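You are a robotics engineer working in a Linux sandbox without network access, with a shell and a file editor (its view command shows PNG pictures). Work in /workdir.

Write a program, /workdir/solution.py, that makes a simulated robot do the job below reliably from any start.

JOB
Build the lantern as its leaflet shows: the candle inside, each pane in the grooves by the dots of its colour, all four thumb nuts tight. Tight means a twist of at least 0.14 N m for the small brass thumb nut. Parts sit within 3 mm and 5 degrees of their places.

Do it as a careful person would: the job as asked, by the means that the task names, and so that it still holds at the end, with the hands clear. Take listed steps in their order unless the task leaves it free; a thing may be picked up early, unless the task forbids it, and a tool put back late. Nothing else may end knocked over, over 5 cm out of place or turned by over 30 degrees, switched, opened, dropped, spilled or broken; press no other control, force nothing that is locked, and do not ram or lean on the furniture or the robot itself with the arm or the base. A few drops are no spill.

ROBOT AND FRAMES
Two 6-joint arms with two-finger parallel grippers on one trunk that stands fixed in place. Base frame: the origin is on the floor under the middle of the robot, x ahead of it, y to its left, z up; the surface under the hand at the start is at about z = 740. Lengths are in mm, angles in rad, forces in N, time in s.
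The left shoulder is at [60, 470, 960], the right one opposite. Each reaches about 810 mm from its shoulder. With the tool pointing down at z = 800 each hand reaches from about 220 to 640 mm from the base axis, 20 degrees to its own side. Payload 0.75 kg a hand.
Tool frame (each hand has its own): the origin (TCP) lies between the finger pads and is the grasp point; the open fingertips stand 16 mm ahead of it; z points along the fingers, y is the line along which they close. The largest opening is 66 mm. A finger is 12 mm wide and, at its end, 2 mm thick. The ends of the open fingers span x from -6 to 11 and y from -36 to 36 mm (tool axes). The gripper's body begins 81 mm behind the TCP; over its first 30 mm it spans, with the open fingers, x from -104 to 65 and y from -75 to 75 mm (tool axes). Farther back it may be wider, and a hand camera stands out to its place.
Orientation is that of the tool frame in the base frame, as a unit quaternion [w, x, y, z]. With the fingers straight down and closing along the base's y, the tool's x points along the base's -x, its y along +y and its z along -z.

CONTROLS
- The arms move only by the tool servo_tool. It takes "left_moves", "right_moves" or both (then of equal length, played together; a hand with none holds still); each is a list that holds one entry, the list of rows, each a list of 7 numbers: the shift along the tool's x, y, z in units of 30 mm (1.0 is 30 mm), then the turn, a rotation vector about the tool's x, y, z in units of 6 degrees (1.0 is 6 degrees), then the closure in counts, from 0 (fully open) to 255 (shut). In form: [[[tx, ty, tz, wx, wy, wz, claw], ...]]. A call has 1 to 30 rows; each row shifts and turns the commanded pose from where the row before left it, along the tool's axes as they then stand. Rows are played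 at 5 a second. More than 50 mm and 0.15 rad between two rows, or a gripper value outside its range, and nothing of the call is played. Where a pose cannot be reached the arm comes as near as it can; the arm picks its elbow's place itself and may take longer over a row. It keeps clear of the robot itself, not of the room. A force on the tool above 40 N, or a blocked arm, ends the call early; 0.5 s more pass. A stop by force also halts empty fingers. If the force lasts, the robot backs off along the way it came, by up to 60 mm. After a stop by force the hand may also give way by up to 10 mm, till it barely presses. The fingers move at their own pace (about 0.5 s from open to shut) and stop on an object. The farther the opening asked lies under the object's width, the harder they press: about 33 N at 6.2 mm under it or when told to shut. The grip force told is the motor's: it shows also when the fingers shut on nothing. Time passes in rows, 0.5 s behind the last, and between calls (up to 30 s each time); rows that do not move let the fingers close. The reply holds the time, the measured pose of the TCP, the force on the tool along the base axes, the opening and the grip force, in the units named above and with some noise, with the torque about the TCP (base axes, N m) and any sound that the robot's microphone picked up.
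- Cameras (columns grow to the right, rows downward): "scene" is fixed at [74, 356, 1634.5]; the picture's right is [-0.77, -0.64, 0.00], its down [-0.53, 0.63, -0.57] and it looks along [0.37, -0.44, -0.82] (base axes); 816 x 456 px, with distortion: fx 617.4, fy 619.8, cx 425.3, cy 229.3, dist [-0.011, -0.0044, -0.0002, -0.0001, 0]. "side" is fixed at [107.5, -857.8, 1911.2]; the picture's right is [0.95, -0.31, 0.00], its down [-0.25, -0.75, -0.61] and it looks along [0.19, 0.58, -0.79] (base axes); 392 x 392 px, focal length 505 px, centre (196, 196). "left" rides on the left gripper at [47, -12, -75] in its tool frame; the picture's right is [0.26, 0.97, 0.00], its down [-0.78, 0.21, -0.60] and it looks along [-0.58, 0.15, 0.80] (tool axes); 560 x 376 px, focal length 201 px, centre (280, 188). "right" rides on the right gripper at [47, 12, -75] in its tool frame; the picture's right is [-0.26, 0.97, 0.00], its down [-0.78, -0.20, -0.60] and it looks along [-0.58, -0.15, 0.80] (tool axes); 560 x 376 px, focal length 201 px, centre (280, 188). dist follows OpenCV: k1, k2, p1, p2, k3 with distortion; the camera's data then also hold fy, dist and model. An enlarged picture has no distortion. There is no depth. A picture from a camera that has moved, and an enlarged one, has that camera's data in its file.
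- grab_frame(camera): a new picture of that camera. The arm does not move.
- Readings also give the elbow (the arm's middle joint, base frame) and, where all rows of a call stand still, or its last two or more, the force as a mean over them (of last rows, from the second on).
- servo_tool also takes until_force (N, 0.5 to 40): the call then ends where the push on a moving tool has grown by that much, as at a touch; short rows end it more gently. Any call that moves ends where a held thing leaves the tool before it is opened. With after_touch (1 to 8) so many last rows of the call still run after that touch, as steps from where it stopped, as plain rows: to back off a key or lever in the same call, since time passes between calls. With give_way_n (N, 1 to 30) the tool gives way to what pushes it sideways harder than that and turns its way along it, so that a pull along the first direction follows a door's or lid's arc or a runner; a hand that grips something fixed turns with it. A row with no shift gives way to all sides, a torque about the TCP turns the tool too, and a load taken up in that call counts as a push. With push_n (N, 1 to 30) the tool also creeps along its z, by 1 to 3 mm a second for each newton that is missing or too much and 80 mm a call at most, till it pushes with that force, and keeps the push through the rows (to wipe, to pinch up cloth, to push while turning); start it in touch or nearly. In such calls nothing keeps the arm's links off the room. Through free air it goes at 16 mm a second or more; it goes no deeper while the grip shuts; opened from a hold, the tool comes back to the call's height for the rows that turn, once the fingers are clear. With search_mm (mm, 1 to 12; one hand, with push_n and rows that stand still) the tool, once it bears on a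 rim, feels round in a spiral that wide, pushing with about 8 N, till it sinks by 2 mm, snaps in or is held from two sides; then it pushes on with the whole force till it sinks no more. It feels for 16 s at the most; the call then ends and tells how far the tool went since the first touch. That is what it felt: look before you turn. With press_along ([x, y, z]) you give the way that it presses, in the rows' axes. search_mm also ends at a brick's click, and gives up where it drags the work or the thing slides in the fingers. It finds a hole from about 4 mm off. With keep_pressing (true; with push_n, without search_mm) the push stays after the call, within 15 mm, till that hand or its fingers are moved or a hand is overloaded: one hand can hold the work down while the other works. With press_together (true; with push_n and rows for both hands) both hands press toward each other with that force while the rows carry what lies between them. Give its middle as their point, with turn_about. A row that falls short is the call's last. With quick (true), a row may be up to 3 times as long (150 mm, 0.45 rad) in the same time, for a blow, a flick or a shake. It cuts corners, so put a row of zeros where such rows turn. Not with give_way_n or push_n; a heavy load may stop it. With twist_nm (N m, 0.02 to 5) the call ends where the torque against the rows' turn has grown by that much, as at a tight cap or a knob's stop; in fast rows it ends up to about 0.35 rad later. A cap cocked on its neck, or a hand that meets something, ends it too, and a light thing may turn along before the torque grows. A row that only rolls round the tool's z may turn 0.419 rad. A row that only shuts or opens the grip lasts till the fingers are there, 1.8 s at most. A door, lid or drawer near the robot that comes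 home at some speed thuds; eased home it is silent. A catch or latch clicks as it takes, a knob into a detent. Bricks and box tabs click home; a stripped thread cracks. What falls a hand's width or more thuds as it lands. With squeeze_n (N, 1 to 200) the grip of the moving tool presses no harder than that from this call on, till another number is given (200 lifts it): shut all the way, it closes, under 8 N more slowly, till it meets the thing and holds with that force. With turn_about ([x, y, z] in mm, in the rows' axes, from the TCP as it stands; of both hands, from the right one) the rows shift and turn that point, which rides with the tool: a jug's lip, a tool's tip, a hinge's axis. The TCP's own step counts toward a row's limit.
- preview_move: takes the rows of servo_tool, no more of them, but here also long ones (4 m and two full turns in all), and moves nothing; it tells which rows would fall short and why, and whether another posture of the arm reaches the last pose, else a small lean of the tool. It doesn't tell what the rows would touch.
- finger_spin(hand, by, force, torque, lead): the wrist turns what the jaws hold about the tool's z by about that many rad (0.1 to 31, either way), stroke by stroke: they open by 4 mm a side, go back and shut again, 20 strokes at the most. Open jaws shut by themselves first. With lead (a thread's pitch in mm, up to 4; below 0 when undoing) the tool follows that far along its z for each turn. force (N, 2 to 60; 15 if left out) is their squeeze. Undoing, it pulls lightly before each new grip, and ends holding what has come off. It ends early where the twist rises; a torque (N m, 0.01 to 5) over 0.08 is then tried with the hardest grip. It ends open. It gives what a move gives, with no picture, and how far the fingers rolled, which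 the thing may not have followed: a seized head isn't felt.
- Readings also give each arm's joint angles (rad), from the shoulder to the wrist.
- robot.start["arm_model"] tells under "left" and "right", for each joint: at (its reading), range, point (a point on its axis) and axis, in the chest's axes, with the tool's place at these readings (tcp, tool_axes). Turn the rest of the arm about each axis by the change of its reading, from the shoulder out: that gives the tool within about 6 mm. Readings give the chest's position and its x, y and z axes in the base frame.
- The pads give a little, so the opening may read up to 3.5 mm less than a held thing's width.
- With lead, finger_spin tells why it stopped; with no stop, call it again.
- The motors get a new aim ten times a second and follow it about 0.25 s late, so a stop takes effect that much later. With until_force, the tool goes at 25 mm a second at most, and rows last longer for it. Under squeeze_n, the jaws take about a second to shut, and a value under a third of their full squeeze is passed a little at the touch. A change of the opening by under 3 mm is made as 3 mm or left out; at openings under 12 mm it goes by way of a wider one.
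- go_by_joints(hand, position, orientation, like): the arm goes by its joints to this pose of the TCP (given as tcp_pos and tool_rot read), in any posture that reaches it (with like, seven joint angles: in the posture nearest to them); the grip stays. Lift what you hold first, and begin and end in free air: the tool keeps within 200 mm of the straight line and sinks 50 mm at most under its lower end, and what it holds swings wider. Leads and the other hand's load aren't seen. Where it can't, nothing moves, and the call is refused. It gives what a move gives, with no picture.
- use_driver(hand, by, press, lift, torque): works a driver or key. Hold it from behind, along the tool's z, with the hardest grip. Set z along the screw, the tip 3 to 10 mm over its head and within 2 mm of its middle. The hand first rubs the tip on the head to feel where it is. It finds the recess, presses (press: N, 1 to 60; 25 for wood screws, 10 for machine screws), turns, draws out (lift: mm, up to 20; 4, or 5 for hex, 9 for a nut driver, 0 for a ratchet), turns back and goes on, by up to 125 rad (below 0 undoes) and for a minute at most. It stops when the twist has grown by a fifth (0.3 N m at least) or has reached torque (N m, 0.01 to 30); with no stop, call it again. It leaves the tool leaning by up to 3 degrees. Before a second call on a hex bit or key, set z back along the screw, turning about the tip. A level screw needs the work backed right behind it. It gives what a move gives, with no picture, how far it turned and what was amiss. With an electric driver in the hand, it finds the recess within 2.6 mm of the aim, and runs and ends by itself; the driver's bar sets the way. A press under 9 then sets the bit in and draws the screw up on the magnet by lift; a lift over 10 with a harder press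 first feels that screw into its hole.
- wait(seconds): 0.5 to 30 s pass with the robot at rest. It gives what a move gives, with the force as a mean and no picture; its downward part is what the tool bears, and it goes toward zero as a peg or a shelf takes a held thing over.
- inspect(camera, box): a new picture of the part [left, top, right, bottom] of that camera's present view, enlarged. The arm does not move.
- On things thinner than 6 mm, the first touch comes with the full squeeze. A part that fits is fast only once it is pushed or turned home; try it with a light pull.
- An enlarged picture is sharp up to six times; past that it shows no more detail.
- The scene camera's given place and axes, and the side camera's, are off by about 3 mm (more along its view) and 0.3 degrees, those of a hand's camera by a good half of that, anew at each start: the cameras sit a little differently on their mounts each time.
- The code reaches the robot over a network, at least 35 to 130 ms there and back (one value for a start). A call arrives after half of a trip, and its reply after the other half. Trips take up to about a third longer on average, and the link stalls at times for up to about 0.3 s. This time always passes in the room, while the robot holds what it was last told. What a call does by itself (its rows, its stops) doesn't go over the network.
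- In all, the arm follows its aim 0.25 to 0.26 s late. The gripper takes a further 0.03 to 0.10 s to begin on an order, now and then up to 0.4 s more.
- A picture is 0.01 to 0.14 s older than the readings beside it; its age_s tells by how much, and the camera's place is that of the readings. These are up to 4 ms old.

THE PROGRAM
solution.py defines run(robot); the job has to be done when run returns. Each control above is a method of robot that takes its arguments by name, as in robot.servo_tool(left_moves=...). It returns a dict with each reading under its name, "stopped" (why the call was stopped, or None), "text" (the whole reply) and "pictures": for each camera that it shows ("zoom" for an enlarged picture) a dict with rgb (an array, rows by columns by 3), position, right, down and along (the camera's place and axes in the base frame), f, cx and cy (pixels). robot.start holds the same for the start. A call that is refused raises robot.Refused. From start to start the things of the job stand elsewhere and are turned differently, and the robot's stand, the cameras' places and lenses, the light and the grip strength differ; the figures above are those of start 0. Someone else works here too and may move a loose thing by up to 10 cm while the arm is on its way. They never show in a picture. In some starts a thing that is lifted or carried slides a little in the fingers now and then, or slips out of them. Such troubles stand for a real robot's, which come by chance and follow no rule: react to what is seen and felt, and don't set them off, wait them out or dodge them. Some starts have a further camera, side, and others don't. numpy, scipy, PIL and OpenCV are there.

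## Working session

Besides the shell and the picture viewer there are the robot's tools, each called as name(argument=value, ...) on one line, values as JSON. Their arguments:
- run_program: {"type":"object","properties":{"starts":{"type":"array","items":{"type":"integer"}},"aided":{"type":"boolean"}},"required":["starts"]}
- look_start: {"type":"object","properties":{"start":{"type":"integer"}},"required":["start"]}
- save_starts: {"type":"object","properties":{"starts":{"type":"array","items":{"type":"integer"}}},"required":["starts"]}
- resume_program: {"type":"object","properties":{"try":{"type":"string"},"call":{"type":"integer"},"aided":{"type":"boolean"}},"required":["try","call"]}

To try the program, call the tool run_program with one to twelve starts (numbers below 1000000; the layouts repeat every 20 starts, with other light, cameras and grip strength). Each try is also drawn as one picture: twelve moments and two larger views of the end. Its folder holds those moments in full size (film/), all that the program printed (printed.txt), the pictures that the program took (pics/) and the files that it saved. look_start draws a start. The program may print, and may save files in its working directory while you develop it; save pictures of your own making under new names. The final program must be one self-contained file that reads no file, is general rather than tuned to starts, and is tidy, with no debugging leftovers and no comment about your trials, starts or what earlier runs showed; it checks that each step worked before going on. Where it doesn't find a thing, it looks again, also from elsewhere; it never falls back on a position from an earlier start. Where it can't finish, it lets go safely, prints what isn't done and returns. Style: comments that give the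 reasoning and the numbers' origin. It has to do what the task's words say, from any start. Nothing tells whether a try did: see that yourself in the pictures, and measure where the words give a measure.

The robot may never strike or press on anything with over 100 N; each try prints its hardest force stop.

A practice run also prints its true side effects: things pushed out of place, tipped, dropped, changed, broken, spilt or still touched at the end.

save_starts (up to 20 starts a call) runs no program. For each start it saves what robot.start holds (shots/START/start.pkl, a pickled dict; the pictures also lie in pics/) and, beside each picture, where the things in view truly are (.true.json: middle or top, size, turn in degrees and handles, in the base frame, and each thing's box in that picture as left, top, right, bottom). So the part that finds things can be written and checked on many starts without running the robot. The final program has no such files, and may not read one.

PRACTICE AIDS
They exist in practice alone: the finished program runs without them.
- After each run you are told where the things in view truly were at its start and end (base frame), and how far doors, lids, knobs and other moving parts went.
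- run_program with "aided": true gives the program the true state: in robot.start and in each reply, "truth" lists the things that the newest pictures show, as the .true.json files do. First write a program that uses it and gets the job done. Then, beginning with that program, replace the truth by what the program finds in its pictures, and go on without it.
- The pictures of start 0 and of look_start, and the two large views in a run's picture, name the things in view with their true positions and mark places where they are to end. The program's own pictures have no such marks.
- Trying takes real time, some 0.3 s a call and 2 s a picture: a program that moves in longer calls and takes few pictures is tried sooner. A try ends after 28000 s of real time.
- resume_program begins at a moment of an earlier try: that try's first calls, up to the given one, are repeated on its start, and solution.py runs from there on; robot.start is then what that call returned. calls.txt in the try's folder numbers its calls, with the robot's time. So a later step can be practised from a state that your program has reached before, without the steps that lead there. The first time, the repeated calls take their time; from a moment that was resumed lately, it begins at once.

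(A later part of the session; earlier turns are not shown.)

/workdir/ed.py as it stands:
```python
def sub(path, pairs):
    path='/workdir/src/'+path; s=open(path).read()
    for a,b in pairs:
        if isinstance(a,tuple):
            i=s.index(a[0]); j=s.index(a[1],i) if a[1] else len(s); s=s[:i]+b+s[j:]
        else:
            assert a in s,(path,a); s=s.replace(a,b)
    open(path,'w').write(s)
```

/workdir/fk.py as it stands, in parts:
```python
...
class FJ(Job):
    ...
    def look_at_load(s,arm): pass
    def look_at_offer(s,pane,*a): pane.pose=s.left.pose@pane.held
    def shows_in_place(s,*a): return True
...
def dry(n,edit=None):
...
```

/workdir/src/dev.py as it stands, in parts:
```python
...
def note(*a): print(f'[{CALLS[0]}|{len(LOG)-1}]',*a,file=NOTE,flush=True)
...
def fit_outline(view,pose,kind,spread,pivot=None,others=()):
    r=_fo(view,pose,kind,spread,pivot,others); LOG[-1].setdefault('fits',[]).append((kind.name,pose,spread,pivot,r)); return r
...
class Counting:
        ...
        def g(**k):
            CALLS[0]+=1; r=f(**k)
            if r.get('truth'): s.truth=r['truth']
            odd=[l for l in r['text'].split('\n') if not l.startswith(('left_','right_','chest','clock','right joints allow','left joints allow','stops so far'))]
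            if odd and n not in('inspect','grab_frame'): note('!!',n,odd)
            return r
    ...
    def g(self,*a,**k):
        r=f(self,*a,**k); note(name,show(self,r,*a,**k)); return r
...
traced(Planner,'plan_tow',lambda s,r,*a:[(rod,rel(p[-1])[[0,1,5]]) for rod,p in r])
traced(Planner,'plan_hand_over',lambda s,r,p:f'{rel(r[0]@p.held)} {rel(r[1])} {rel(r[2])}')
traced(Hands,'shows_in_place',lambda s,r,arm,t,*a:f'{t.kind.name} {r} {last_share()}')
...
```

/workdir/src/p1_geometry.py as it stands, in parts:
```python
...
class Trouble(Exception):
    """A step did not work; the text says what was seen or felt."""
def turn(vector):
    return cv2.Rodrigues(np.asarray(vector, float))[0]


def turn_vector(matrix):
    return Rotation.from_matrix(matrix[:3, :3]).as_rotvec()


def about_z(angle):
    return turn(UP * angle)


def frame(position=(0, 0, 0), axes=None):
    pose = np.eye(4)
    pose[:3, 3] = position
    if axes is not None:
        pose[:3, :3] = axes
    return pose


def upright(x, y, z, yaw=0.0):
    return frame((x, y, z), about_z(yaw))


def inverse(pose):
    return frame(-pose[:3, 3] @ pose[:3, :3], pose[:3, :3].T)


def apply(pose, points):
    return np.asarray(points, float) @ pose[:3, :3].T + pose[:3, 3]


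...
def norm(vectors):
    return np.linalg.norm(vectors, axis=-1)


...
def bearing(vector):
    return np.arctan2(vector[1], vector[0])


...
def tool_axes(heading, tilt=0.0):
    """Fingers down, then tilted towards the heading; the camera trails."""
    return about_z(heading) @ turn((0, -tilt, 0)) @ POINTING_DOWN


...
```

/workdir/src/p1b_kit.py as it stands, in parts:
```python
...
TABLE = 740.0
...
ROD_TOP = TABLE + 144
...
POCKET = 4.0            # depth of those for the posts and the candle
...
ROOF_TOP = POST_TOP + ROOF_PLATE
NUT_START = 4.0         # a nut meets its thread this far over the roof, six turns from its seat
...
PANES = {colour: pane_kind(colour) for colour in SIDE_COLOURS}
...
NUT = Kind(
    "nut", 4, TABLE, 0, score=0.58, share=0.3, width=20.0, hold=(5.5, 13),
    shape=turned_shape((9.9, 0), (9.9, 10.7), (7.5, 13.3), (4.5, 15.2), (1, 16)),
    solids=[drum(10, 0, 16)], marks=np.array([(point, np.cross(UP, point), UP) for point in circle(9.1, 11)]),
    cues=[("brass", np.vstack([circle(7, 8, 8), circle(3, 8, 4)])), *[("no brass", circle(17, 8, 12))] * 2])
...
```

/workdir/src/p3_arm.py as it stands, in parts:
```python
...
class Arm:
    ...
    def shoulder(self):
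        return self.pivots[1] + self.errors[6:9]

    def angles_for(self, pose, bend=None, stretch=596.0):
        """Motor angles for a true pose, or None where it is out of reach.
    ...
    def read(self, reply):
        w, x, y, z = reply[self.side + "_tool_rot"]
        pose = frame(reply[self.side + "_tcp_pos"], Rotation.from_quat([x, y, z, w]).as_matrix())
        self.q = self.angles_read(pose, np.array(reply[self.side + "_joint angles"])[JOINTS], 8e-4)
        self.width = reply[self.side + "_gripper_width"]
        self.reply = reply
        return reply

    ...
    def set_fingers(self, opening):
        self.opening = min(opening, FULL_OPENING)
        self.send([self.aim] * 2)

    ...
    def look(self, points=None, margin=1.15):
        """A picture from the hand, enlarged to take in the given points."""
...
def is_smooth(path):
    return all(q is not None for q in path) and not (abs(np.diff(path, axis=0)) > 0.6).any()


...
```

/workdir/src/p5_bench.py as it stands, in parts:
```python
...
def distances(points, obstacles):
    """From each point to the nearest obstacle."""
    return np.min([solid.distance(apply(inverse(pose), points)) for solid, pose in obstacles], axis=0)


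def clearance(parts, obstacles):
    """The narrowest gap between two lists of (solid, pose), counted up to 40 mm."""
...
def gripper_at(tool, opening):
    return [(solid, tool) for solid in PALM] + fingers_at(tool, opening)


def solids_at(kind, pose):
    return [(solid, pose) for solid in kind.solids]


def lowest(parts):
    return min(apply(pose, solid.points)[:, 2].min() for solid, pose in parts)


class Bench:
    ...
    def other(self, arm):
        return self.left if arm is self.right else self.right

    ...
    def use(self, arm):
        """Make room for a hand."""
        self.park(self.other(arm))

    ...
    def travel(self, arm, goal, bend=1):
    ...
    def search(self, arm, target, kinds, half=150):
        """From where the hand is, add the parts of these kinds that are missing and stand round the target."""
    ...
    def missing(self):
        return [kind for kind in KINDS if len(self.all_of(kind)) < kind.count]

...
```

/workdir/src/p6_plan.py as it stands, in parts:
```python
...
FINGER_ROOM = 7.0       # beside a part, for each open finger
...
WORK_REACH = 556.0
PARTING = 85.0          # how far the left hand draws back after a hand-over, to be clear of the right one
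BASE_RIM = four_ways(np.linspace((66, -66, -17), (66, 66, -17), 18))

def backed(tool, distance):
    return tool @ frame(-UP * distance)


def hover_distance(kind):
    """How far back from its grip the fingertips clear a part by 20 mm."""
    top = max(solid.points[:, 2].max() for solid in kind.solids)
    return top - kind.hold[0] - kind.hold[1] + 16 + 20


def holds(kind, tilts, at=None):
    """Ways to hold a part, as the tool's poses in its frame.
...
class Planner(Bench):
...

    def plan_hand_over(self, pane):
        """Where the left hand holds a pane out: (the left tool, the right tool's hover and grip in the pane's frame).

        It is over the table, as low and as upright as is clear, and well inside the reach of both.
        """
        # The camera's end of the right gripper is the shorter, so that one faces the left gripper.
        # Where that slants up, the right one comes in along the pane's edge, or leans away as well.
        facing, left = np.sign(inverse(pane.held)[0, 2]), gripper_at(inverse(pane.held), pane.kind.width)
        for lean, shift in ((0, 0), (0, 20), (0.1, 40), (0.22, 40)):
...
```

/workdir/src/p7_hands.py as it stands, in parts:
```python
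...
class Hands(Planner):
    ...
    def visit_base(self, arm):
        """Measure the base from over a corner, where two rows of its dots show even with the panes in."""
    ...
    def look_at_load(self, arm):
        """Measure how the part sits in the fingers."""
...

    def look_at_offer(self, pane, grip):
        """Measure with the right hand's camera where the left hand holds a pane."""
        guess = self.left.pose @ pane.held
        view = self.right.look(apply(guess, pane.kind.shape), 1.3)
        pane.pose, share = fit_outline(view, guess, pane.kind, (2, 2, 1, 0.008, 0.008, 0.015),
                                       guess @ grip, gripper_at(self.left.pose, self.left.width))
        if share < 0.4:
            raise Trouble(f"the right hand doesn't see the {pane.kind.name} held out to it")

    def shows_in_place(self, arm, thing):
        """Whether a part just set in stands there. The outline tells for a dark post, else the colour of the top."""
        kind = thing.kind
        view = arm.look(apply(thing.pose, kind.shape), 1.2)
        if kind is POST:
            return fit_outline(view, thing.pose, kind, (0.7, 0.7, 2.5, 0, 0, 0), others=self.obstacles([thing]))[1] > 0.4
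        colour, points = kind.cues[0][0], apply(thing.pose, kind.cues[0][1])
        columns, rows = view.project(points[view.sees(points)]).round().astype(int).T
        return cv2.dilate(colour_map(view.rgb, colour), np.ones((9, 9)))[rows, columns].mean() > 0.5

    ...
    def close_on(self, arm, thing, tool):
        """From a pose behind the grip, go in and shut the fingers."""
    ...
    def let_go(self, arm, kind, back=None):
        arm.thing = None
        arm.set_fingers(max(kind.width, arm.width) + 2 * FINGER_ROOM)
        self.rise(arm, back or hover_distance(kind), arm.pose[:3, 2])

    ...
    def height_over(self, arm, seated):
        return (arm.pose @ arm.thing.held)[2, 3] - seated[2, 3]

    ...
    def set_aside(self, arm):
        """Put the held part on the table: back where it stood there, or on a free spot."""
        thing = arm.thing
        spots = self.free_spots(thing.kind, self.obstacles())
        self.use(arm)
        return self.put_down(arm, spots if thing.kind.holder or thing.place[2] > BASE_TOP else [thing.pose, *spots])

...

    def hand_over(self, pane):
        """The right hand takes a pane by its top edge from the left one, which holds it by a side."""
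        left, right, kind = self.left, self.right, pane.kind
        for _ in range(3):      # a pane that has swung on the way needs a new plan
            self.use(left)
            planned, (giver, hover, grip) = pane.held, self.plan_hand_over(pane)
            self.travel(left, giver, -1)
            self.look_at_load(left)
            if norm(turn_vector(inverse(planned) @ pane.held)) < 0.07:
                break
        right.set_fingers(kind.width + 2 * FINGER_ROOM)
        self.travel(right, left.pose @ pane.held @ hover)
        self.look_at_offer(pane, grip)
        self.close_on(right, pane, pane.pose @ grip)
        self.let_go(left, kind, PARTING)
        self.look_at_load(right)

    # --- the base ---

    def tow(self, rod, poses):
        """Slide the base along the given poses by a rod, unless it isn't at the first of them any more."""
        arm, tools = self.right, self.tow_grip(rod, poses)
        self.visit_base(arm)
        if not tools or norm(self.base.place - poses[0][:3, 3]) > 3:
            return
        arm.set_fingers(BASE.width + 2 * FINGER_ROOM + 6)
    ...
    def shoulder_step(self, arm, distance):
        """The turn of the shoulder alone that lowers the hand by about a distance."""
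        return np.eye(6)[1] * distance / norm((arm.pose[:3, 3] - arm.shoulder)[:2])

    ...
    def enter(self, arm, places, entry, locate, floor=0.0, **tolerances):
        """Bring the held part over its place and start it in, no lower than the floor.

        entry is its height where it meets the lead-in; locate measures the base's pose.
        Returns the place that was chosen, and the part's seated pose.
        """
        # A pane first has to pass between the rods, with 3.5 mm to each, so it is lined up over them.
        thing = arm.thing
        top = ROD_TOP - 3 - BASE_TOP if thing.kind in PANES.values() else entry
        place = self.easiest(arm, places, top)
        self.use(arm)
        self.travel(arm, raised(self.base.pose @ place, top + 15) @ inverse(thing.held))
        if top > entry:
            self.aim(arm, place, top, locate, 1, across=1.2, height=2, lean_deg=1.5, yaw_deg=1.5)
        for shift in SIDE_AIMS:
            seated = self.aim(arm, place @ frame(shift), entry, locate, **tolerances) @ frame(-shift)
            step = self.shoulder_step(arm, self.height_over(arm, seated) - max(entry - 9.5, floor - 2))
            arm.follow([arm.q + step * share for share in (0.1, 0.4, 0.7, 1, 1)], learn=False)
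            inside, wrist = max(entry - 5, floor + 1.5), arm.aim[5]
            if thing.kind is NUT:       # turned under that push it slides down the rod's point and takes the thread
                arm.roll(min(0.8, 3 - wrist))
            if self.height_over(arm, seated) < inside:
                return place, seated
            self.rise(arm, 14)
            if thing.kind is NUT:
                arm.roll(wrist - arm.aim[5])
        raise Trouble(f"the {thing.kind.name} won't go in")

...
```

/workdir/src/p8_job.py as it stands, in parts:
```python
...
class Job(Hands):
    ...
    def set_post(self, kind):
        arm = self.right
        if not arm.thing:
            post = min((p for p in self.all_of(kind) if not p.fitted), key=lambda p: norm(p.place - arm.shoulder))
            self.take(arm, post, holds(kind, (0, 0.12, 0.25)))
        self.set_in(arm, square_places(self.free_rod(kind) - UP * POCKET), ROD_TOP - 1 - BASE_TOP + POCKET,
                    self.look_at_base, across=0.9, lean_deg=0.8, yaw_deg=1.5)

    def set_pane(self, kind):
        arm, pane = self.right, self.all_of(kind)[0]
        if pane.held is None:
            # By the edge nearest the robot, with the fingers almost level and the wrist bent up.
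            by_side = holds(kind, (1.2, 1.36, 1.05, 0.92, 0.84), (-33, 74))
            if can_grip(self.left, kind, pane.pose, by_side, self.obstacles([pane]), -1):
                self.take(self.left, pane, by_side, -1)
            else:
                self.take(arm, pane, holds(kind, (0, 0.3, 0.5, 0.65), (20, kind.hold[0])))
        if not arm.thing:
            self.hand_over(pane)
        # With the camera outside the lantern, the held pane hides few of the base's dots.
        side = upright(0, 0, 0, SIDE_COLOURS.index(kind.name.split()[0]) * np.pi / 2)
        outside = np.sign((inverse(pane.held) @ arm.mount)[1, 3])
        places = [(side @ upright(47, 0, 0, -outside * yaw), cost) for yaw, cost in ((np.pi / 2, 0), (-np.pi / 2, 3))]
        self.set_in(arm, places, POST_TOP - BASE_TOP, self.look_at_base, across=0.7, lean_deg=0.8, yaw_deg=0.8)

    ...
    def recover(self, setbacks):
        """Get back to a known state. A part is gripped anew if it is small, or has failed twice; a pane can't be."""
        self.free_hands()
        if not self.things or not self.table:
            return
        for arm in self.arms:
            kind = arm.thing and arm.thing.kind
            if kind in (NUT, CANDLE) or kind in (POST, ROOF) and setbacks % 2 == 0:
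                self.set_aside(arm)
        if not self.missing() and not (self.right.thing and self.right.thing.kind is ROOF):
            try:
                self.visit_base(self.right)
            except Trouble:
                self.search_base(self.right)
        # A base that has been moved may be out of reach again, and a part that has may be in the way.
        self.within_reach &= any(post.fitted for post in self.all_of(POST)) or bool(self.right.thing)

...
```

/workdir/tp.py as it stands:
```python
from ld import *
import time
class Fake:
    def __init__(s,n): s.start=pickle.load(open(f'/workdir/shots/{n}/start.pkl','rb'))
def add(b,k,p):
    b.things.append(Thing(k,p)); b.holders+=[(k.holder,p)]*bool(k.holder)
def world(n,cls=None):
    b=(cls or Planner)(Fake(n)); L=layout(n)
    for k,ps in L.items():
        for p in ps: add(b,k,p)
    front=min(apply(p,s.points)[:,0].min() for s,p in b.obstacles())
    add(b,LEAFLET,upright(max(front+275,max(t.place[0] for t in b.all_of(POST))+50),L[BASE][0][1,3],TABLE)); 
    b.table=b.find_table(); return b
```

View /workdir/v/a.png

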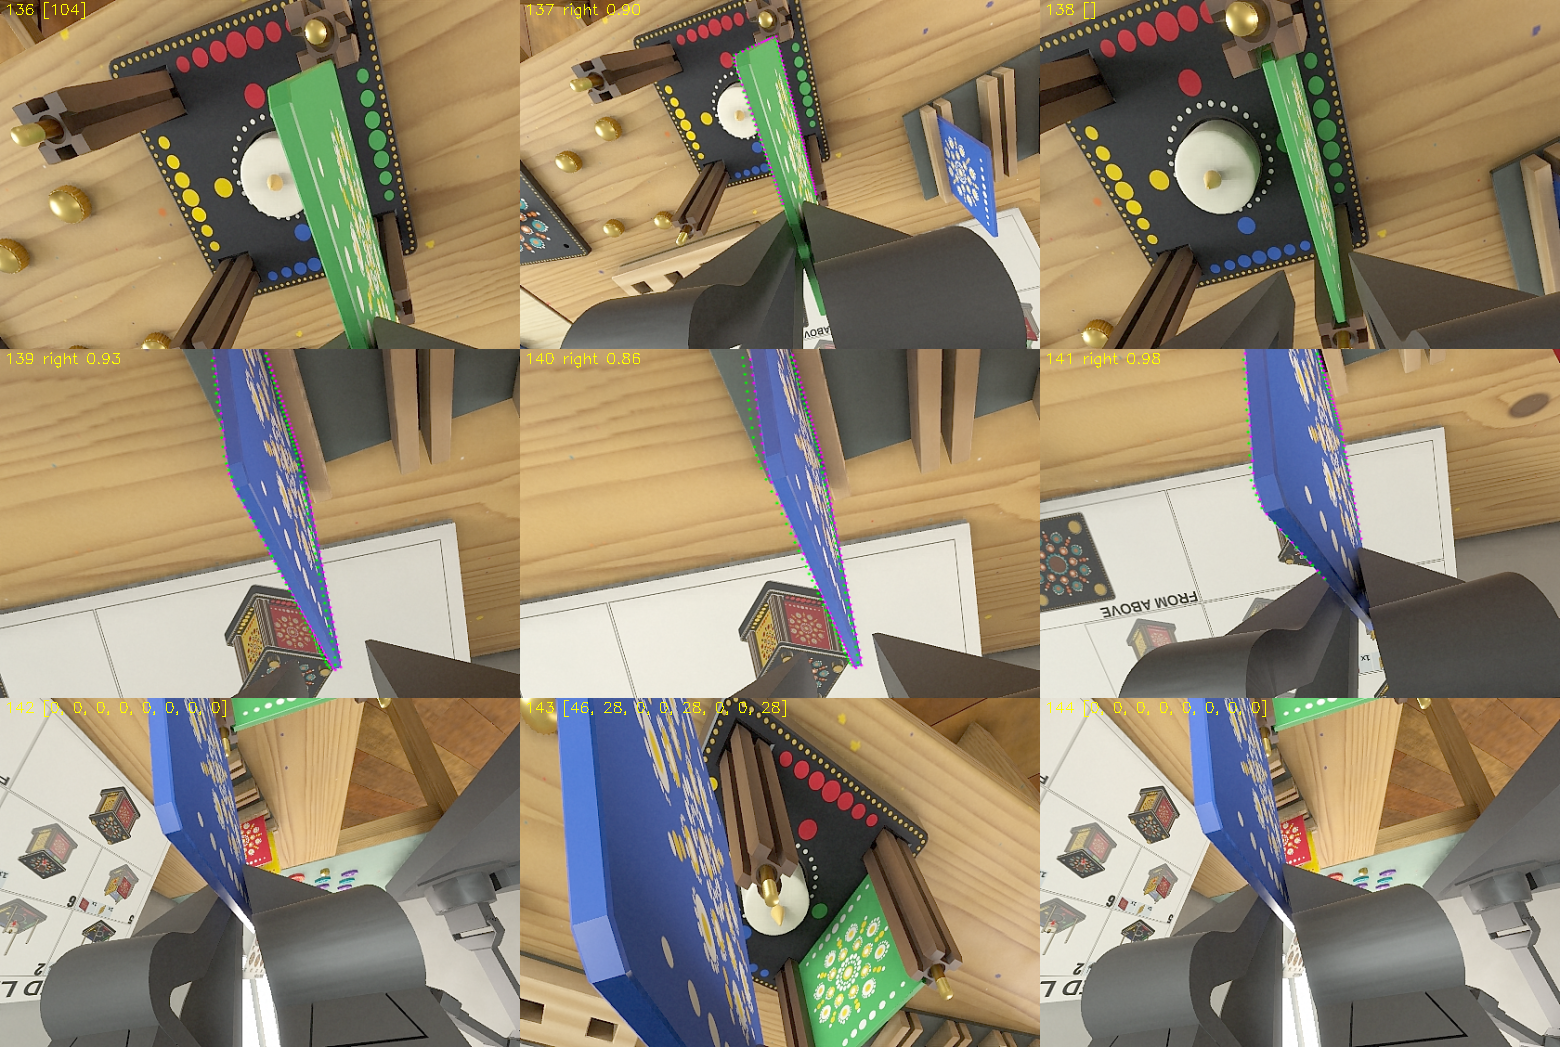

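```bash
cd /workdir && cat > /tmp/e.py <<'E'
import sys; sys.path.insert(0,'/workdir')
from ed import sub
sub('p6_plan.py',[
('''PARTING = 85.0          # how far the left hand draws back after a hand-over, to be clear of the right one
''','''PARTING = 85.0          # how far a hand draws back after a hand-over, to be clear of the other one
PANE_SIDE = (-33, 74)   # where the left hand grips a pane: by a side edge, clear of the holder and of the right hand
'''),
(("    def plan_hand_over(self, pane):",None),
'''    def second_hold(self, pane, giver):
        """How the other hand can take a held pane: its tool's hover and grip in the pane's frame."""
        kind, hold, ways = pane.kind, inverse(pane.held), []
        if giver is self.left:
            # The camera's end of the right gripper is the shorter, so that one faces the left gripper.
            # Where that slants up, the right one comes in along the pane's edge, or leans away as well.
            facing = np.sign(hold[0, 2])
            for lean, shift in ((0, 0), (0, 20), (0.1, 40), (0.22, 40)):
                grip = frame((10 * facing, 0, kind.hold[0]), tool_axes((1 - facing) * np.pi / 2, -lean))
                ways.append((frame((shift * facing, 0, 0)) @ backed(grip, hover_distance(kind)), grip))
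        else:
            for end in (0, np.pi):
                grip = upright(0, 0, 0, end) @ holds(kind, [1.36], PANE_SIDE)[0]
                ways.append((backed(grip, hover_distance(kind)), grip))
        giving = gripper_at(hold, kind.width)
        return max(ways, key=lambda way: min(12, *(clearance(gripper_at(tool, 17), giving) for tool in way)))

    def plan_hand_over(self, pane, giver):
        """Where a hand holds a pane out: (its tool's pose, the other tool's hover and grip in the pane's frame).

        It is over the table, as low and as upright as is clear, and well inside the reach of both.
        """
        hover, grip = self.second_hold(pane, giver)
        hold = inverse(pane.held)
        left_hold, *right_holds = (hold, grip, hover) if giver is self.left else (grip, hold, backed(hold, 50))
        options = []
        for x, y, z in itertools.product(range(280, 480, 30), range(-100, 130, 40), (890, 940, 1000)):
            if distances(np.array([x, y, TABLE - 50]), self.table) > -45:
                continue
            outward = bearing((x, y) - self.right.shoulder[:2])
            for tilt, spin in itertools.product((0, 0.25, 0.5), np.arange(-2.6, 2.7, 0.37)):
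                pose = frame((x, y, z), tool_axes(outward, tilt) @ about_z(spin)) @ inverse(right_holds[0])
                q = self.left.angles_for(pose @ left_hold, -1, 575)
                if (q is not None and q[4] < -0.5
                        and is_smooth([q, self.left.angles_for(backed(pose @ left_hold, PARTING + 10), -1)])
                        and is_smooth([self.right.angles_for(pose @ tool, 1, 585) for tool in right_holds])):
                    options.append((z + 100 * tilt + 30 * abs(q[3]), pose))
        obstacles = self.obstacles()
        for _, pose in sorted(options, key=lambda option: option[0]):
            parts = solids_at(pane.kind, pose)
            for tool in (left_hold, backed(left_hold, PARTING), right_holds[0]):
                parts += gripper_at(pose @ tool, 17)
            if lowest(parts) > TABLE + 25 and clearance(parts, obstacles) > 22:
                return pose @ hold, hover, grip
        raise Trouble("there is no room to hand a pane over")


'''),
])
sub('p7_hands.py',[
(("    def look_at_offer(self, pane, grip):","    def shows_in_place"),
'''    def look_at_offer(self, taker, pane, grip):
        """Measure with one hand's camera where the other hand holds a pane."""
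        giver = self.other(taker)
        guess = giver.pose @ pane.held
        view = taker.look(apply(guess, pane.kind.shape), 1.3)
        pane.pose, share = fit_outline(view, guess, pane.kind, (2, 2, 1, 0.008, 0.008, 0.015),
                                       guess @ grip, gripper_at(giver.pose, giver.width))
        if share < 0.4:
            raise Trouble(f"the {taker.side} hand doesn't see the {pane.kind.name} held out to it")

'''),
(("    def hand_over(self, pane):","    # --- the base ---"),
'''    def hand_over(self, pane, giver):
        """Pass a pane between the left hand, at its side with the wrist bent up, and the right one at its top."""
        taker, kind = self.other(giver), pane.kind
        for _ in range(3):      # a pane that has swung on the way needs a new plan
            self.use(giver)
            planned, (tool, hover, grip) = pane.held, self.plan_hand_over(pane, giver)
            self.travel(giver, tool, -giver.sign)
            self.look_at_load(giver)
            if norm(turn_vector(inverse(planned) @ pane.held)) < 0.07:
                break
        taker.set_fingers(kind.width + 2 * FINGER_ROOM)
        self.travel(taker, giver.pose @ pane.held @ hover, -taker.sign)
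        self.look_at_offer(taker, pane, grip)
        self.close_on(taker, pane, pane.pose @ grip)
        self.let_go(giver, kind, PARTING)
        self.look_at_load(taker)

'''),
])
sub('p8_job.py',[
("(1.2, 1.36, 1.05, 0.92, 0.84), (-33, 74))","(1.2, 1.36, 1.05, 0.92, 0.84), PANE_SIDE)"),
('''        if not arm.thing:
            self.hand_over(pane)
''','''        # Tilted by over 15 degrees, the right hand would look past the base and meet a post, so it grips anew.
        if arm.thing and pane.held[2, 2] > -np.cos(np.radians(15)):
            self.hand_over(pane, arm)
        if not arm.thing:
            self.hand_over(pane, self.left)
'''),
('''        """Get back to a known state. A part is gripped anew if it is small, or has failed twice; a pane can't be."""
''','''        """Get back to a known state. A part is gripped anew if it is small, or has failed twice."""
'''),
('''                self.set_aside(arm)
        if not self.missing()''','''                self.set_aside(arm)
        pane = self.right.thing
        if pane and pane.kind in PANES.values() and setbacks % 2 == 0:
            self.hand_over(pane, self.right)
        if not self.missing()'''),
])
E
python3 /tmp/e.py; sed -n '/def free_hands/,/def build/p' src/p8_job.py; sed -n '/4candle/,+0p' runs/039_start63/note.txt | head -3; awk '/checkpoint 3/{f=1} /checkpoint 6candle/{f=0} f' runs/039_start63/note.txt | cut -c1-170 | tail -75
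```

```text
    def free_hands(self):
        """Find out what the hands still hold, and lift them clear of the work."""
        reply = self.robot.wait(seconds=0.5)
        for arm in self.arms:
            arm.read(reply)
            thing = arm.thing
            if thing and arm.width < 0.3 * thing.kind.width:
                arm.thing = None
                if self.other(arm).thing is not thing:
                    self.lose(thing, arm.pose[:3, 3])
            if not arm.thing and not arm.opening:
                arm.set_fingers(arm.width + 2 * FINGER_ROOM)
        if clearance(*(self.hand_at(arm, arm.pose) for arm in self.arms)) < 15:
            self.rise(self.right, 60)           # in a hand-over the right hand is on top
        for arm in (self.right, self.left):
            if lowest(self.hand_at(arm, arm.pose)) < ROD_TOP + 20 or not arm.aim_known:
                self.rise(arm, 40)

    def recover(self, setbacks):
        """Get back to a known state. A part is gripped anew if it is small, or has failed twice."""
        self.free_hands()
        if not self.things or not self.table:
            return
        for arm in self.arms:
            kind = arm.thing and arm.thing.kind
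            if kind in (NUT, CANDLE) or kind in (POST, ROOF) and setbacks % 2 == 0:
                self.set_aside(arm)
        pane = self.right.thing
        if pane and pane.kind in PANES.values() and setbacks % 2 == 0:
            self.hand_over(pane, self.right)
        if not self.missing() and not (self.right.thing and self.right.thing.kind is ROOF):
            try:
                self.visit_base(self.right)
            except Trouble:
                self.search_base(self.right)
        # A base that has been moved may be out of reach again, and a part that has may be in the way.
        self.within_reach &= any(post.fitted for post in self.all_of(POST)) or bool(self.right.thing)

    def build(self):
[264|101] TROUBLE 4candle Trouble("the candle won't go in") advance set_candle set_in enter
[478|159] look_at_load blue pane at [ 8.9  0.  -0.6] foot [ 9.   0.3 92.4] lean [-0.  -0.1] w 1.9 [0.81]
[479|159] trim [-0.5 -0.7 -1.8 -0.   0.1 -0.1] -> [-0.5 -0.7 -1.8 -0.   0.1 -0.1] 0 True
[480|160] look_at_base [353.1 -96.3 761.6   0.1   0.2 -92.9] [107]
[481|161] look_at_load blue pane at [ 9.  -0.1 -0.2] foot [ 8.9  0.3 92.8] lean [ 0.  -0.2] w 1.9 [0.84]
[482|161] trim [ 0.2 -0.6 -0.5 -0.   0.1 -0.1] -> [ 0.2 -0.6 -0.5 -0.   0.1 -0.1] 0 True
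[483|162] look_at_base [352.9 -96.1 762.    0.1   0.2 -92.9] [110]
[484|163] look_at_load blue pane at [ 8.7 -0.  -0.3] foot [ 9.   0.2 92.7] lean [-0.2 -0.2] w 1.9 [0.9]
[484|163] trim [ 0.1  0.3 -0.2 -0.1  0.1  0.1] -> [ 0.1  0.3 -0.2 -0.1  0.1  0.1] 0 True
[484|163] height_over 110.3 off [  0.9  -0.7 110.3  -0.5  -0.7  -0.1] F [3.2, 2.4, 4.4]
[485|163] height_over 94.8 off [-0.7  1.7 94.8  0.6  0.7 -0. ] F [-5.9, -5.4, 0.1]
[486|163] trim [-0.6 -0.9  1.6  0.1 -0.1  0. ] -> [-0.6 -0.9  1.6  0.1 -0.1  0. ] 0 True
[486|163] height_over 10.4 off [ 0.8 -0.4 10.4  0.1  0.1 -0. ] F [3.1, 2.6, 4.1]
[487|163] height_over 0.8 off [ 0.7 -0.3  0.8  0.1  0.1 -0. ] F [4.0, 4.5, 11.4]
[488|163] height_over 0.8 off [ 0.9 -1.3  0.8 -0.1 -0.1 -0. ] F [7.0, 7.0, 8.5]
[489|163] height_over 0.8 off [ 1.8 -2.2  0.8 -0.3 -0.3 -0. ] F [0.5, 0.5, 16.2]
[493|164] shows_in_place blue pane True []
[493|164] == checkpoint 13blue clock 740.7
[497|165] look_again yellow pane [399.9 359.1] moved 1.1 [0.98]
[497|165] trim [ 0.   0.9 -0.   0.3  0.2  0.4] -> [ 0.   0.9 -0.   0.3  0.2  0.4] 0 True
[500|165] trim [-0.2 -0.6 -1.8  0.1  0.3 -0.3] -> [ 0.6  0.6  0.2  0.1 -0.4  0.5] 2 True
[503|166] look_at_load yellow pane at [-34.5   0.2  15. ] foot [39.4  0.1 71.5] lean [-52.6   0.1] w 1.9 [0.8]
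[503|166] plan_hand_over [347.4  12.5 797.1 -14.8   6.2 134.2] [-60.    0.  137.9 178.9  -0.   19.8] [-10.    0.   93.  178.9  -0.   19.8]
[506|167] look_at_face True [0.36, 0.21, 0.18, 0.96, 0.95, 0.95, 0.95, 0.19, 0.45] lean [-52.1  -0. ] at [30.9  0.  75.6]
[507|168] look_at_load yellow pane at [-34.3   0.1  14.8] foot [39.2 -0.3 71.7] lean [-52.2   0.4] w 1.9 [0.91]
[510|169] trim [0.  0.3 0.  1.  0.  0.1] -> [0.  0.3 0.  1.  0.  0.1] 0 True
[517|169] trim [-1.7  0.3 -0.7  0.  -0.1 -0.1] -> [-0.5 -0.5 -0.1  0.1  0.2 -0.1] 6 True
[521|170] look_at_load yellow pane at [10.3 -0.   1.3] foot [-9.6 -0.  92.2] lean [12.3  0. ] w 1.9 [0.97]
[525|171] look_at_base [353.  -96.1 761.6  -0.    0.1 -92.9] [32, 0, 0, 0]
[526|172] look_at_load yellow pane at [10.4 -0.   0.9] foot [-10.4   0.3  91.5] lean [12.9 -0.2] w 1.9 [0.9]
[527|172] trim [-0.7  0.9  0.2  0.2 -0.2  0.3] -> [-0.7  0.9  0.2  0.2 -0.2  0.3] 0 True
[528|173] look_at_base [352.9 -96.2 761.4  -0.    0.1 -92.9] [31, 0, 3, 3]
[529|174] look_at_load yellow pane at [10.7  0.   0.8] foot [-10.4   0.2  91.4] lean [13.1 -0.1] w 1.9 [0.92]
[530|174] trim [-0.2 -0.1 -0.7 -0.1 -0.   0.1] -> [-0.2 -0.1 -0.7 -0.1 -0.   0.1] 0 True
[531|175] look_at_base [352.9 -96.  761.6   0.    0.1 -92.9] [30, 0, 16, 16]
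[532|176] look_at_load yellow pane at [10.3  0.1  0.6] foot [-10.    0.3  91.4] lean [12.6 -0.1] w 1.9 [0.92]
[533|176] trim [ 0.4  0.7 -0.1  0.1  0.4  0.2] -> [-0.2 -0.1  0.   0.   0.4 -0.2] 1 True
[533|176] height_over 110.1 off [  1.    1.2 110.1   0.7  -0.8   0.2] F [-0.3, -0.5, -1.1]
[534|176] height_over 94.8 off [-1.  -1.6 94.8 -1.1  0.3  0.1] F [-2.4, -4.5, 1.2]
[535|176] trim [-1.1 -0.9 -0.8 -0.  -0.1  0. ] -> [-1.1 -0.9 -0.8 -0.  -0.1  0. ] 0 True
[535|176] height_over 12.8 off [ 0.9  1.  12.8  0.   0.1 -0. ] F [1.5, 2.0, 3.4]
[536|176] height_over 2.9 off [ 1.3  1.2  2.9  0.1  0.1 -0.1] F [1.6, 2.9, 11.4]
[537|176] height_over 2.8 off [ 1.6  1.5  2.8  0.2 -0.  -0.1] F [0.9, 3.2, 7.5]
[538|176] height_over 2.9 off [ 2.   1.8  2.9  0.4 -0.3 -0.3] F [-4.6, -3.5, 14.9]
[542|177] shows_in_place yellow pane True []
[542|177] == checkpoint 14yellow clock 820.6
[547|178] look_again red pane [394.5 309.6] moved 0.9 [0.84]
[547|178] trim [-0.1 -1.3 -0.   0.2  0.   0.7] -> [-0.1 -1.3 -0.   0.2  0.   0.7] 0 True
[549|178] trim [-0.4  1.8 -2.2  0.4  0.3  0. ] -> [-0.6  0.1 -0.7 -0.1 -0.3  0.1] 1 True
[552|178] eased 2.7 3.3
[553|178] tight 1.9 33.1
[556|180] look_at_face True [0.23, 0.2, 0.97, 0.97, 0.97, 0.98, 0.97, 0.22, 0.2] lean [-51.9  -0. ] at [32.7  0.  72.4]
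[556|180] look_at_load red pane at [-36.4  -0.   13. ] foot [36.8  0.  70.3] lean [-51.9  -0. ] w 1.9 [0.23, 0.2, 0.97, 0.97, 0.97, 0.98, 0.97, 0.22, 0.2]
[557|180] plan_hand_over [347.4  12.5 797.1 -14.8   6.2 134.2] [-60.    0.  137.9 178.9  -0.   19.8] [-10.    0.   93.  178.9  -0.   19.8]
[559|181] look_at_load red pane at [-35.6   0.1  13.2] foot [38.3 -0.2 69.7] lean [-52.6   0.3] w 1.9 [0.93]
[562|182] trim [ 1.1  0.9 -0.   0.2 -0.9 -0.2] -> [ 1.1  0.9 -0.   0.2 -0.9 -0.2] 0 True
[566|182] trim [-0.5 -1.8 -1.8 -0.4  0.1  0.2] -> [-0.1  0.4  0.6  0.1 -0.  -0.1] 3 True
[570|183] look_at_load red pane at [10.1 -0.1 -0.2] foot [-11.8   0.2  90.2] lean [13.6 -0.2] w 1.9 [0.92]
[573|184] look_at_base [352.8 -96.3 762.1   0.3  -0.3 -93. ] [41, 27, 0, 0]
[574|185] look_at_load red pane at [10.   0.  -0.7] foot [-12.2   0.3  89.6] lean [13.8 -0.2] w 1.9 [0.91]
[576|185] trim [ 0.8 -1.3 -0.5 -0.1 -0.3 -0.1] -> [-0.6  0.8  1.4 -0.  -0.3  0.1] 1 True
[577|186] look_at_base [352.9 -96.2 761.8   0.3  -0.4 -93. ] [41, 27, 0, 0]
[578|187] look_at_load red pane at [10.   0.1 -1.1] foot [-11.9   0.2  89.3] lean [13.6 -0.1] w 1.9 [0.92]
[581|187] trim [-1.2 -3.  -4.4 -0.7  0.2 -0.1] -> [ 0.2 -0.3  0.4 -0.  -0.2 -0.1] 2 True
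[582|188] look_at_base [352.7 -96.4 762.1   0.2  -0.4 -93. ] [41, 26, 0, 0]
[583|189] look_at_load red pane at [ 9.9  0.1 -1.1] foot [-11.7   0.2  89.3] lean [13.5 -0.1] w 1.9 [0.94]
[584|189] trim [ 1.1 -0.6  0.9  0.  -0.2 -0. ] -> [ 0.2 -0.6  0.9 -0.1 -0.1  0.3] 1 True
[584|189] height_over 109.0 off [ -1.4   1.  109.    0.2   0.7  -0.3] F [1.8, 1.2, 0.9]
[585|189] height_over 93.9 off [ 0.4 -1.  93.9 -0.7 -0.9 -0.1] F [-4.9, -8.4, -0.8]
[586|189] trim [ 0.3 -1.1  1.1  0.2 -0.2  0.2] -> [ 0.3 -1.1  1.1  0.2 -0.2  0.2] 0 True
[586|189] height_over 10.9 off [-0.7 -0.6 10.9 -0.2 -0.3 -0.2] F [2.1, 3.3, 4.7]
[587|189] height_over 2.7 off [-0.6  1.   2.7  0.  -0.1  0.1] F [4.6, 8.4, 14.0]
[588|189] height_over 2.6 off [-0.9  1.2  2.6  0.2 -0.  -0. ] F [2.6, 4.3, 6.9]
[589|189] height_over 2.5 off [-1.2  1.5  2.5  0.2  0.3 -0.1] F [4.2, 6.1, 17.0]
[593|190] shows_in_place red pane True []
[593|190] == checkpoint 15red clock 908.3
```

```bash
cd /workdir && awk '/checkpoint 3tow/{f=1} /checkpoint [0-9]*candle/{f=0} f' runs/039_start63/note.txt | grep -v "checkpoint" | cut -c1-150 | grep -v "trim" | tail -60
```

```text
[199|75] look_again candle [332.7  34.9] moved 1.3 [1.0]
[203|76] look_again candle [332.2  34.9] moved 0.5 [1.0]
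[207|77] look_at_load candle at [-0.6 -0.3 11.9] foot [-0.7 -0.3 24.9] lean [ 0.3 -0. ] w 36.1 [1.0]
[209|78] look_at_base [352.8 -96.2 762.1  -0.1   0.  -92.8] [78]
[210|79] look_at_load candle at [-0.6 -0.3 11.9] foot [-0.6 -0.3 24.9] lean [0.3 0. ] w 36.1 [1.0]
[214|80] look_at_base [352.9 -96.  762.1   0.    0.  -92.8] [66, 4, 3, 3]
[215|81] look_at_load candle at [-0.6 -0.3 11.9] foot [-0.6 -0.3 24.9] lean [0.3 0. ] w 36.1 [1.0]
[216|81] height_over 11.3 off [ 1.4 -1.4 11.3 -0.2 -0.4  0. ] F [-4.5, -4.6, -1.6]
[217|81] height_over 1.8 off [-1.2  0.2  1.8  0.4  0.3  0. ] F [-2.0, -3.0, 6.3]
[219|82] look_at_base [352.6 -96.4 761.8  -0.    0.  -92.8] [76]
[220|83] look_at_load candle at [-0.6 -0.3 11.9] foot [-0.6 -0.3 24.9] lean [0.3 0. ] w 36.1 [1.0]
[222|84] look_at_base [352.8 -96.4 762.1   0.   -0.  -92.8] [67, 5, 0, 0]
[223|85] look_at_load candle at [-0.6 -0.3 11.9] foot [-0.6 -0.3 24.9] lean [0.3 0. ] w 36.1 [1.0]
[223|85] height_over 10.2 off [ 1.9 -0.  10.2 -0.  -0.7 -0.2] F [5.4, 7.0, -0.2]
[224|85] height_over 2.5 off [-0.8  1.4  2.5  0.5 -0.1 -0.2] F [-2.5, -4.5, 6.3]
[226|86] look_at_base [352.8 -96.3 762.   -0.    0.1 -92.7] [76]
[227|87] look_at_load candle at [-0.6 -0.3 11.9] foot [-0.6 -0.3 24.9] lean [0.3 0. ] w 36.1 [1.0]
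[232|88] look_at_base [352.8 -96.5 762.1   0.    0.  -92.8] [65, 4, 3, 3]
[233|89] look_at_load candle at [-0.6 -0.3 11.9] foot [-0.6 -0.3 24.9] lean [0.3 0. ] w 36.1 [1.0]
[236|89] height_over 9.6 off [ 2.4 -2.3  9.6 -0.2 -0.8  0.4] F [0.3, 0.0, -1.6]
[237|89] height_over 1.7 off [-0.3  0.3  1.7  0.4  0.   0.3] F [-2.9, -3.7, 6.0]
[239|90] look_at_base [352.8 -96.3 761.9  -0.    0.1 -92.8] [75]
[240|91] look_at_load candle at [-0.6 -0.3 11.9] foot [-0.6 -0.3 24.9] lean [0.3 0. ] w 36.1 [1.0]
[243|92] look_at_base [352.8 -96.2 761.9   0.    0.  -92.8] [65, 5, 4, 4]
[244|93] look_at_load candle at [-0.6 -0.3 11.9] foot [-0.6 -0.3 24.9] lean [0.3 0. ] w 36.1 [1.0]
[244|93] height_over 10.2 off [ 3.8 -1.2 10.2  0.1 -0.5 -0. ] F [-4.4, -6.0, -1.0]
[245|93] height_over 2.9 off [2.1 0.  2.9 0.5 0.1 0. ] F [-3.1, -6.2, 7.5]
[247|94] look_at_base [352.8 -96.4 761.9  -0.    0.  -92.8] [69, 5, 11, 11]
[248|95] look_at_load candle at [-0.6 -0.3 11.9] foot [-0.6 -0.3 24.9] lean [0.3 0. ] w 36.1 [1.0]
[252|96] look_at_base [352.8 -96.3 762.    0.    0.  -92.8] [66, 4, 4, 4]
[253|97] look_at_load candle at [-0.6 -0.3 11.9] foot [-0.6 -0.3 24.9] lean [0.3 0. ] w 36.1 [1.0]
[254|97] height_over 9.2 off [ 0.7 -2.   9.2 -0.4 -0.9  0.2] F [0.3, -0.8, -1.2]
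[255|97] height_over 2.1 off [-1.5 -0.3  2.1 -0.  -0.2  0.2] F [-1.7, -1.2, 6.9]
[257|98] look_at_base [352.8 -96.4 761.9  -0.    0.1 -92.8] [74, 5, 4, 4]
[258|99] look_at_load candle at [-0.6 -0.3 11.9] foot [-0.6 -0.3 24.9] lean [0.3 0. ] w 36.1 [1.0]
[261|100] look_at_base [352.7 -96.2 762.    0.    0.  -92.8] [67, 5, 3, 3]
[262|101] look_at_load candle at [-0.6 -0.3 11.9] foot [-0.6 -0.3 24.9] lean [0.4 0. ] w 36.1 [1.0]
[262|101] height_over 10.3 off [ 2.4 -1.1 10.3 -0.3 -0.6 -0.3] F [-2.3, -3.5, 4.4]
[263|101] height_over 2.1 off [-0.8  0.3  2.1  0.1  0.4 -0.3] F [-1.6, -4.2, 6.8]
[264|101] TROUBLE 4candle Trouble("the candle won't go in") advance set_candle set_in enter
[268|102] look_at_load candle at [-0.6 -0.3 12. ] foot [-0.7 -0.3 25. ] lean [ 0.4 -0. ] w 36.1 [1.0]
[269|102] height_over 0.3 off [-1.3  0.5  0.3  0.1  0.3  0.1] F [0.1, 0.2, 3.4]
[270|102] height_over -0.2 off [ 0.5  0.1 -0.2 -0.  -0.2  0.1] F [-6.3, -10.8, 6.6]
[271|102] height_over 0.3 off [ 4.1 -0.3  0.3 -0.1 -0.8  0.2] F [-8.7, -17.6, 6.6]
[272|102] height_over -0.1 off [ 5.4 -0.2 -0.1 -0.1 -1.2  0.2] F [8.3, 15.1, 14.1]
[276|103] look_again candle [334.   39.9] moved 5.3 [1.0]
[278|104] look_at_base [352.9 -96.  761.7  -0.1  -0.  -92.8] [166]
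[281|105] look_again candle [334.   39.8] moved 0.1 [1.0]
[291|106] look_at_load candle at [-0.6 -0.3  9.6] foot [-0.5 -0.3 22.6] lean [-0.2 -0. ] w 36.1 [1.0]
[293|107] look_at_base [352.9 -96.4 762.   -0.1   0.  -92.8] [75]
[294|108] look_at_load candle at [-0.5 -0.3  9.6] foot [-0.5 -0.3 22.6] lean [-0.2 -0. ] w 36.1 [1.0]
[297|109] look_at_base [352.8 -96.3 762.2   0.1  -0.  -92.8] [61, 4, 4, 4]
[298|110] look_at_load candle at [-0.5 -0.3  9.5] foot [-0.4 -0.3 22.5] lean [-0.2 -0. ] w 36.1 [1.0]
[299|110] height_over 9.9 off [ 2.4 -1.8  9.9 -0.4 -0.6  0. ] F [-2.9, -3.3, -1.7]
[300|110] height_over -0.3 off [-0.5  0.2 -0.3  0.2  0.3  0.2] F [0.0, -0.4, 4.7]
[300|110] height_over -0.3 off [-0.5  0.2 -0.3  0.2  0.3  0.2] F [0.0, -0.4, 4.7]
[300|110] height_over -0.3 off [-0.5  0.2 -0.3  0.2  0.3  0.2] F [0.0, -0.4, 4.7]
[301|110] height_over -0.4 off [ 0.2 -0.4 -0.4  0.   0.   0.1] F [1.1, 1.5, 11.9]
[302|110] height_over -0.5 off [ 0.7 -0.9 -0.5 -0.2 -0.2  0.2] F [3.0, 4.2, 15.4]
[306|111] shows_in_place candle True []
```

```bash
cd /workdir && cat > t4.py <<'E'
import glob,re
for f in sorted(glob.glob('runs/036_*/note.txt')+glob.glob('runs/039_*/note.txt')+glob.glob('runs/027_*/note.txt')):
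    L=open(f).read().split('\n'); out=[]; cur=None; prev=None
    for l in L:
        m=re.search(r'look_at_load (\w+( pane)?)',l)
        if m: cur=m.group(1)
        if 'look_at_base' in l: prev=None; near=True
        m=re.search(r'height_over (\S+) off \[(.*?)\] F \[(.*?)\]',l)
        if m and cur=='candle':
            h=float(m.group(1))
            if prev is not None and prev>7 and h<7: out.append(f"{h}({m.group(3).split(',')[2].strip()})")
            prev=h
    print(f[5:16],*out)
E
python3 t4.py
```

```text
027_start48 1.4(6.7)
027_start49 2.3(7.7) 3.6(8.1) 2.4(7.7) 1.7(5.5) 2.0(5.9) 1.5(5.4) 1.7(4.3) 0.0(6.1)
027_start50 1.8(3.7) 2.3(7.0) 1.4(4.6)
027_start51 -0.4(8.1)
027_start52 2.0(7.2) 0.1(7.7)
027_start53 0.6(3.6)
027_start54
027_start55 1.4(5.8)
027_start56 1.6(6.0) 1.8(7.5) -0.2(6.4)
027_start57 -0.0(3.5)
027_start58 0.2(4.1)
027_start59 0.1(5.2)
036_start60 0.4(3.3)
036_start61 2.1(7.5) 2.3(7.1) -0.1(6.2)
036_start62 0.1(4.4)
036_start63 1.8(7.1) 0.0(3.9)
036_start64 1.5(5.3)
036_start65 0.4(4.9)
036_start66 0.3(4.0)
036_start67 1.4(6.0)
036_start68 0.0(5.0)
036_start69 -0.0(6.3)
036_start73 -0.2(5.3)
036_start74 0.2(3.9)
039_start49 1.9(4.8) 2.2(6.3) 2.0(5.9) -0.2(4.9)
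039_start56 -0.3(4.8)
039_start60 0.9(2.9)
039_start63 1.8(6.3) 2.5(6.3) 1.7(6.0) 2.9(7.5) 2.1(6.9) 2.1(6.8) -0.3(4.7)
039_start65 0.1(4.9)
039_start67 1.4(6.3)
```

```bash
cd /workdir && cat > /tmp/e.py <<'E'
import sys; sys.path.insert(0,'/workdir')
from ed import sub
sub('p7_hands.py',[
('''            step = self.shoulder_step(arm, self.height_over(arm, seated) - max(entry - 9.5, floor - 2))
''','''            # The arm gives 2 N a mm, so a part that lands on the lead-in is pushed on with about 15 N; a nut with less.
            step = self.shoulder_step(arm, self.height_over(arm, seated) - entry + (6 if thing.kind is NUT else 9.5))
'''),
])
E
python3 /tmp/e.py; python3 - <<'E'
exec(open('/workdir/ld.py').read())
print(ROD_TOP-ROOF_TOP, NUT_START, POCKET)
E
sed -i 's/def look_at_offer(s,pane,\*a): pane.pose=s.left.pose@pane.held/def look_at_offer(s,taker,pane,*a): pane.pose=s.other(taker).pose@pane.held/' fk.py
sed -i "s/traced(Planner,'plan_hand_over',lambda s,r,p:/traced(Planner,'plan_hand_over',lambda s,r,p,g:g.side+/" src/dev.py
cat > sw.py <<'E'
"""dry run with panes that swing in the left hand, and go back and forth: sw.py SWING N..."""
from fk import *
import fk
SW=float(sys.argv[1])
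def swing(s,arm):
    t=arm.thing
    if SW and arm is s.left and t.kind in PANES.values() and not getattr(t,'sw',0):
        t.sw=1
        a,b=(frame(axes=turn(np.array([0,k*SW,0])))@t.held for k in(1,-1))
        t.held=min((a,b),key=lambda h:apply(arm.pose@h,(0,0,51))[2])
FJ.look_at_load=swing
_ph=FJ.plan_hand_over
def ph(s,p,g):
    giver,hover,grip=r=_ph(s,p,g); left=gripper_at(inverse(p.held),3)
    print(' ',p.kind.name[0],g.side[0],round(np.degrees(np.arccos(-p.held[2,2]))),[round(clearance(gripper_at(t,17),left)) for t in(grip,hover)],(giver@p.held)[:3,3].round().astype(int),end=';'); return r
FJ.plan_hand_over=ph
_si=FJ.set_in
def si(s,arm,*a,**k):
    if arm.thing.kind in PANES.values() and arm.thing.kind.name[0] in 'br': p=arm.thing; s.hand_over(p,s.right); s.visit_base(s.right); s.hand_over(p,s.left)
    _si(s,arm,*a,**k)
FJ.set_in=si
class Done(BaseException): pass
def stop(s,k): raise Done
FJ.set_roof=stop
for n in sys.argv[2:]:
    try: dry(int(n))
    except Done: print('\n',n,'panes ok',WORST)
E
(timeout 550 python3 sw.py 0 16 2 4 6 8 > /tmp/a.txt 2>&1 &) ; timeout 550 python3 sw.py 0 1 3 5 13 19 > /tmp/b.txt 2>&1; sleep 20; cat /tmp/a.txt /tmp/b.txt
```

```text
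8.0 4.0 4.0
/workdir/sw.py:15: RuntimeWarning: invalid value encountered in arccos
  print(' ',p.kind.name[0],g.side[0],round(np.degrees(np.arccos(-p.held[2,2]))),[round(clearance(gripper_at(t,17),left)) for t in(grip,hover)],(giver@p.held)[:3,3].round().astype(int),end=';'); return r
  g l 69 [15, 18] [422 -54 797];  b r 37 [2, 25] [ 480 -102  871];  b l 78 [14, 40] [425 -52 797];  b r 0 [14, 40] [425 -52 797];  b l 78 [14, 40] [425 -52 797];  y l 69 [15, 18] [422 -54 797];  r l 69 [15, 18] [422 -54 797];  r r 0 [14, 40] [425 -52 797];  r l 78 [14, 40] [425 -52 797];
 16 panes ok {}
  g l 69 [15, 18] [306  29 797];  b l 69 [15, 18] [306  29 797];2 !! blue pane ValueError('cannot convert float NaN to integer') set_pane set_pane si hand_over ph tows 1 over -2 ferries 5 sim 457 cpu 18 {}
  g l 69 [15, 18] [438  46 801];  b l 69 [14, 18] [438  46 801];4 !! blue pane ValueError('cannot convert float NaN to integer') set_pane set_pane si hand_over ph tows 1 over 43 ferries 5 sim 450 cpu 34 {}
  g l 69 [15, 18] [306  29 797];  b l 69 [15, 18] [306  29 797];6 !! blue pane ValueError('cannot convert float NaN to integer') set_pane set_pane si hand_over ph tows 1 over -22 ferries 3 sim 387 cpu 14 {}
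  g l 69 [15, 18] [438  46 801];  b l 69 [15, 18] [438  46 801];  b r 0 [14, 40] [438  46 801];  b l 78 [14, 40] [438  46 801];  y l 69 [15, 18] [438  46 801];  r l 69 [15, 18] [438  46 801];  r r 0 [14, 40] [438  46 801];  r l 78 [14, 40] [438  46 801];
 8 panes ok {}
/workdir/sw.py:15: RuntimeWarning: invalid value encountered in arccos
  print(' ',p.kind.name[0],g.side[0],round(np.degrees(np.arccos(-p.held[2,2]))),[round(clearance(gripper_at(t,17),left)) for t in(grip,hover)],(giver@p.held)[:3,3].round().astype(int),end=';'); return r
  g l 69 [15, 18] [346  89 801];  b l 69 [15, 18] [438  46 801];  b r 0 [14, 40] [438  46 801];  b l 78 [14, 40] [438  46 801];  y l 69 [15, 18] [438  46 801];  r l 69 [15, 18] [438  46 801];  r r 0 [14, 40] [438  46 801];  r l 78 [14, 40] [438  46 801];
 1 panes ok {}
  g l 60 [16, 16] [336  29 797];  b l 60 [16, 16] [336  29 797];3 !! blue pane ValueError('cannot convert float NaN to integer') set_pane set_pane si hand_over ph tows 1 over 3 ferries 4 sim 410 cpu 16 {}
  g l 69 [15, 18] [438  46 801];  b l 69 [15, 18] [438  46 801];  b r 0 [14, 40] [438  46 801];  b l 78 [14, 40] [438  46 801];  y l 69 [15, 18] [438  46 801];  r l 69 [15, 18] [438  46 801];5 !! red pane ValueError('cannot convert float NaN to integer') set_pane set_pane si hand_over ph tows 1 over 2 ferries 1 sim 513 cpu 13 {}
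  g l 69 [15, 18] [438  46 801];  b l 69 [15, 18] [438  46 801];  b r 0 [14, 40] [438  46 801];  b l 78 [14, 40] [438  46 801];  y l 69 [15, 18] [438  46 801];  r l 69 [15, 18] [438  46 801];  r r 0 [14, 40] [438  46 801];  r l 78 [14, 40] [438  46 801];
 13 panes ok {}
  g l 69 [15, 18] [438  46 801];  b l 69 [15, 18] [438  46 801];19 !! blue pane ValueError('cannot convert float NaN to integer') set_pane set_pane si hand_over ph tows 1 over -2 ferries 5 sim 457 cpu 22 {}
```

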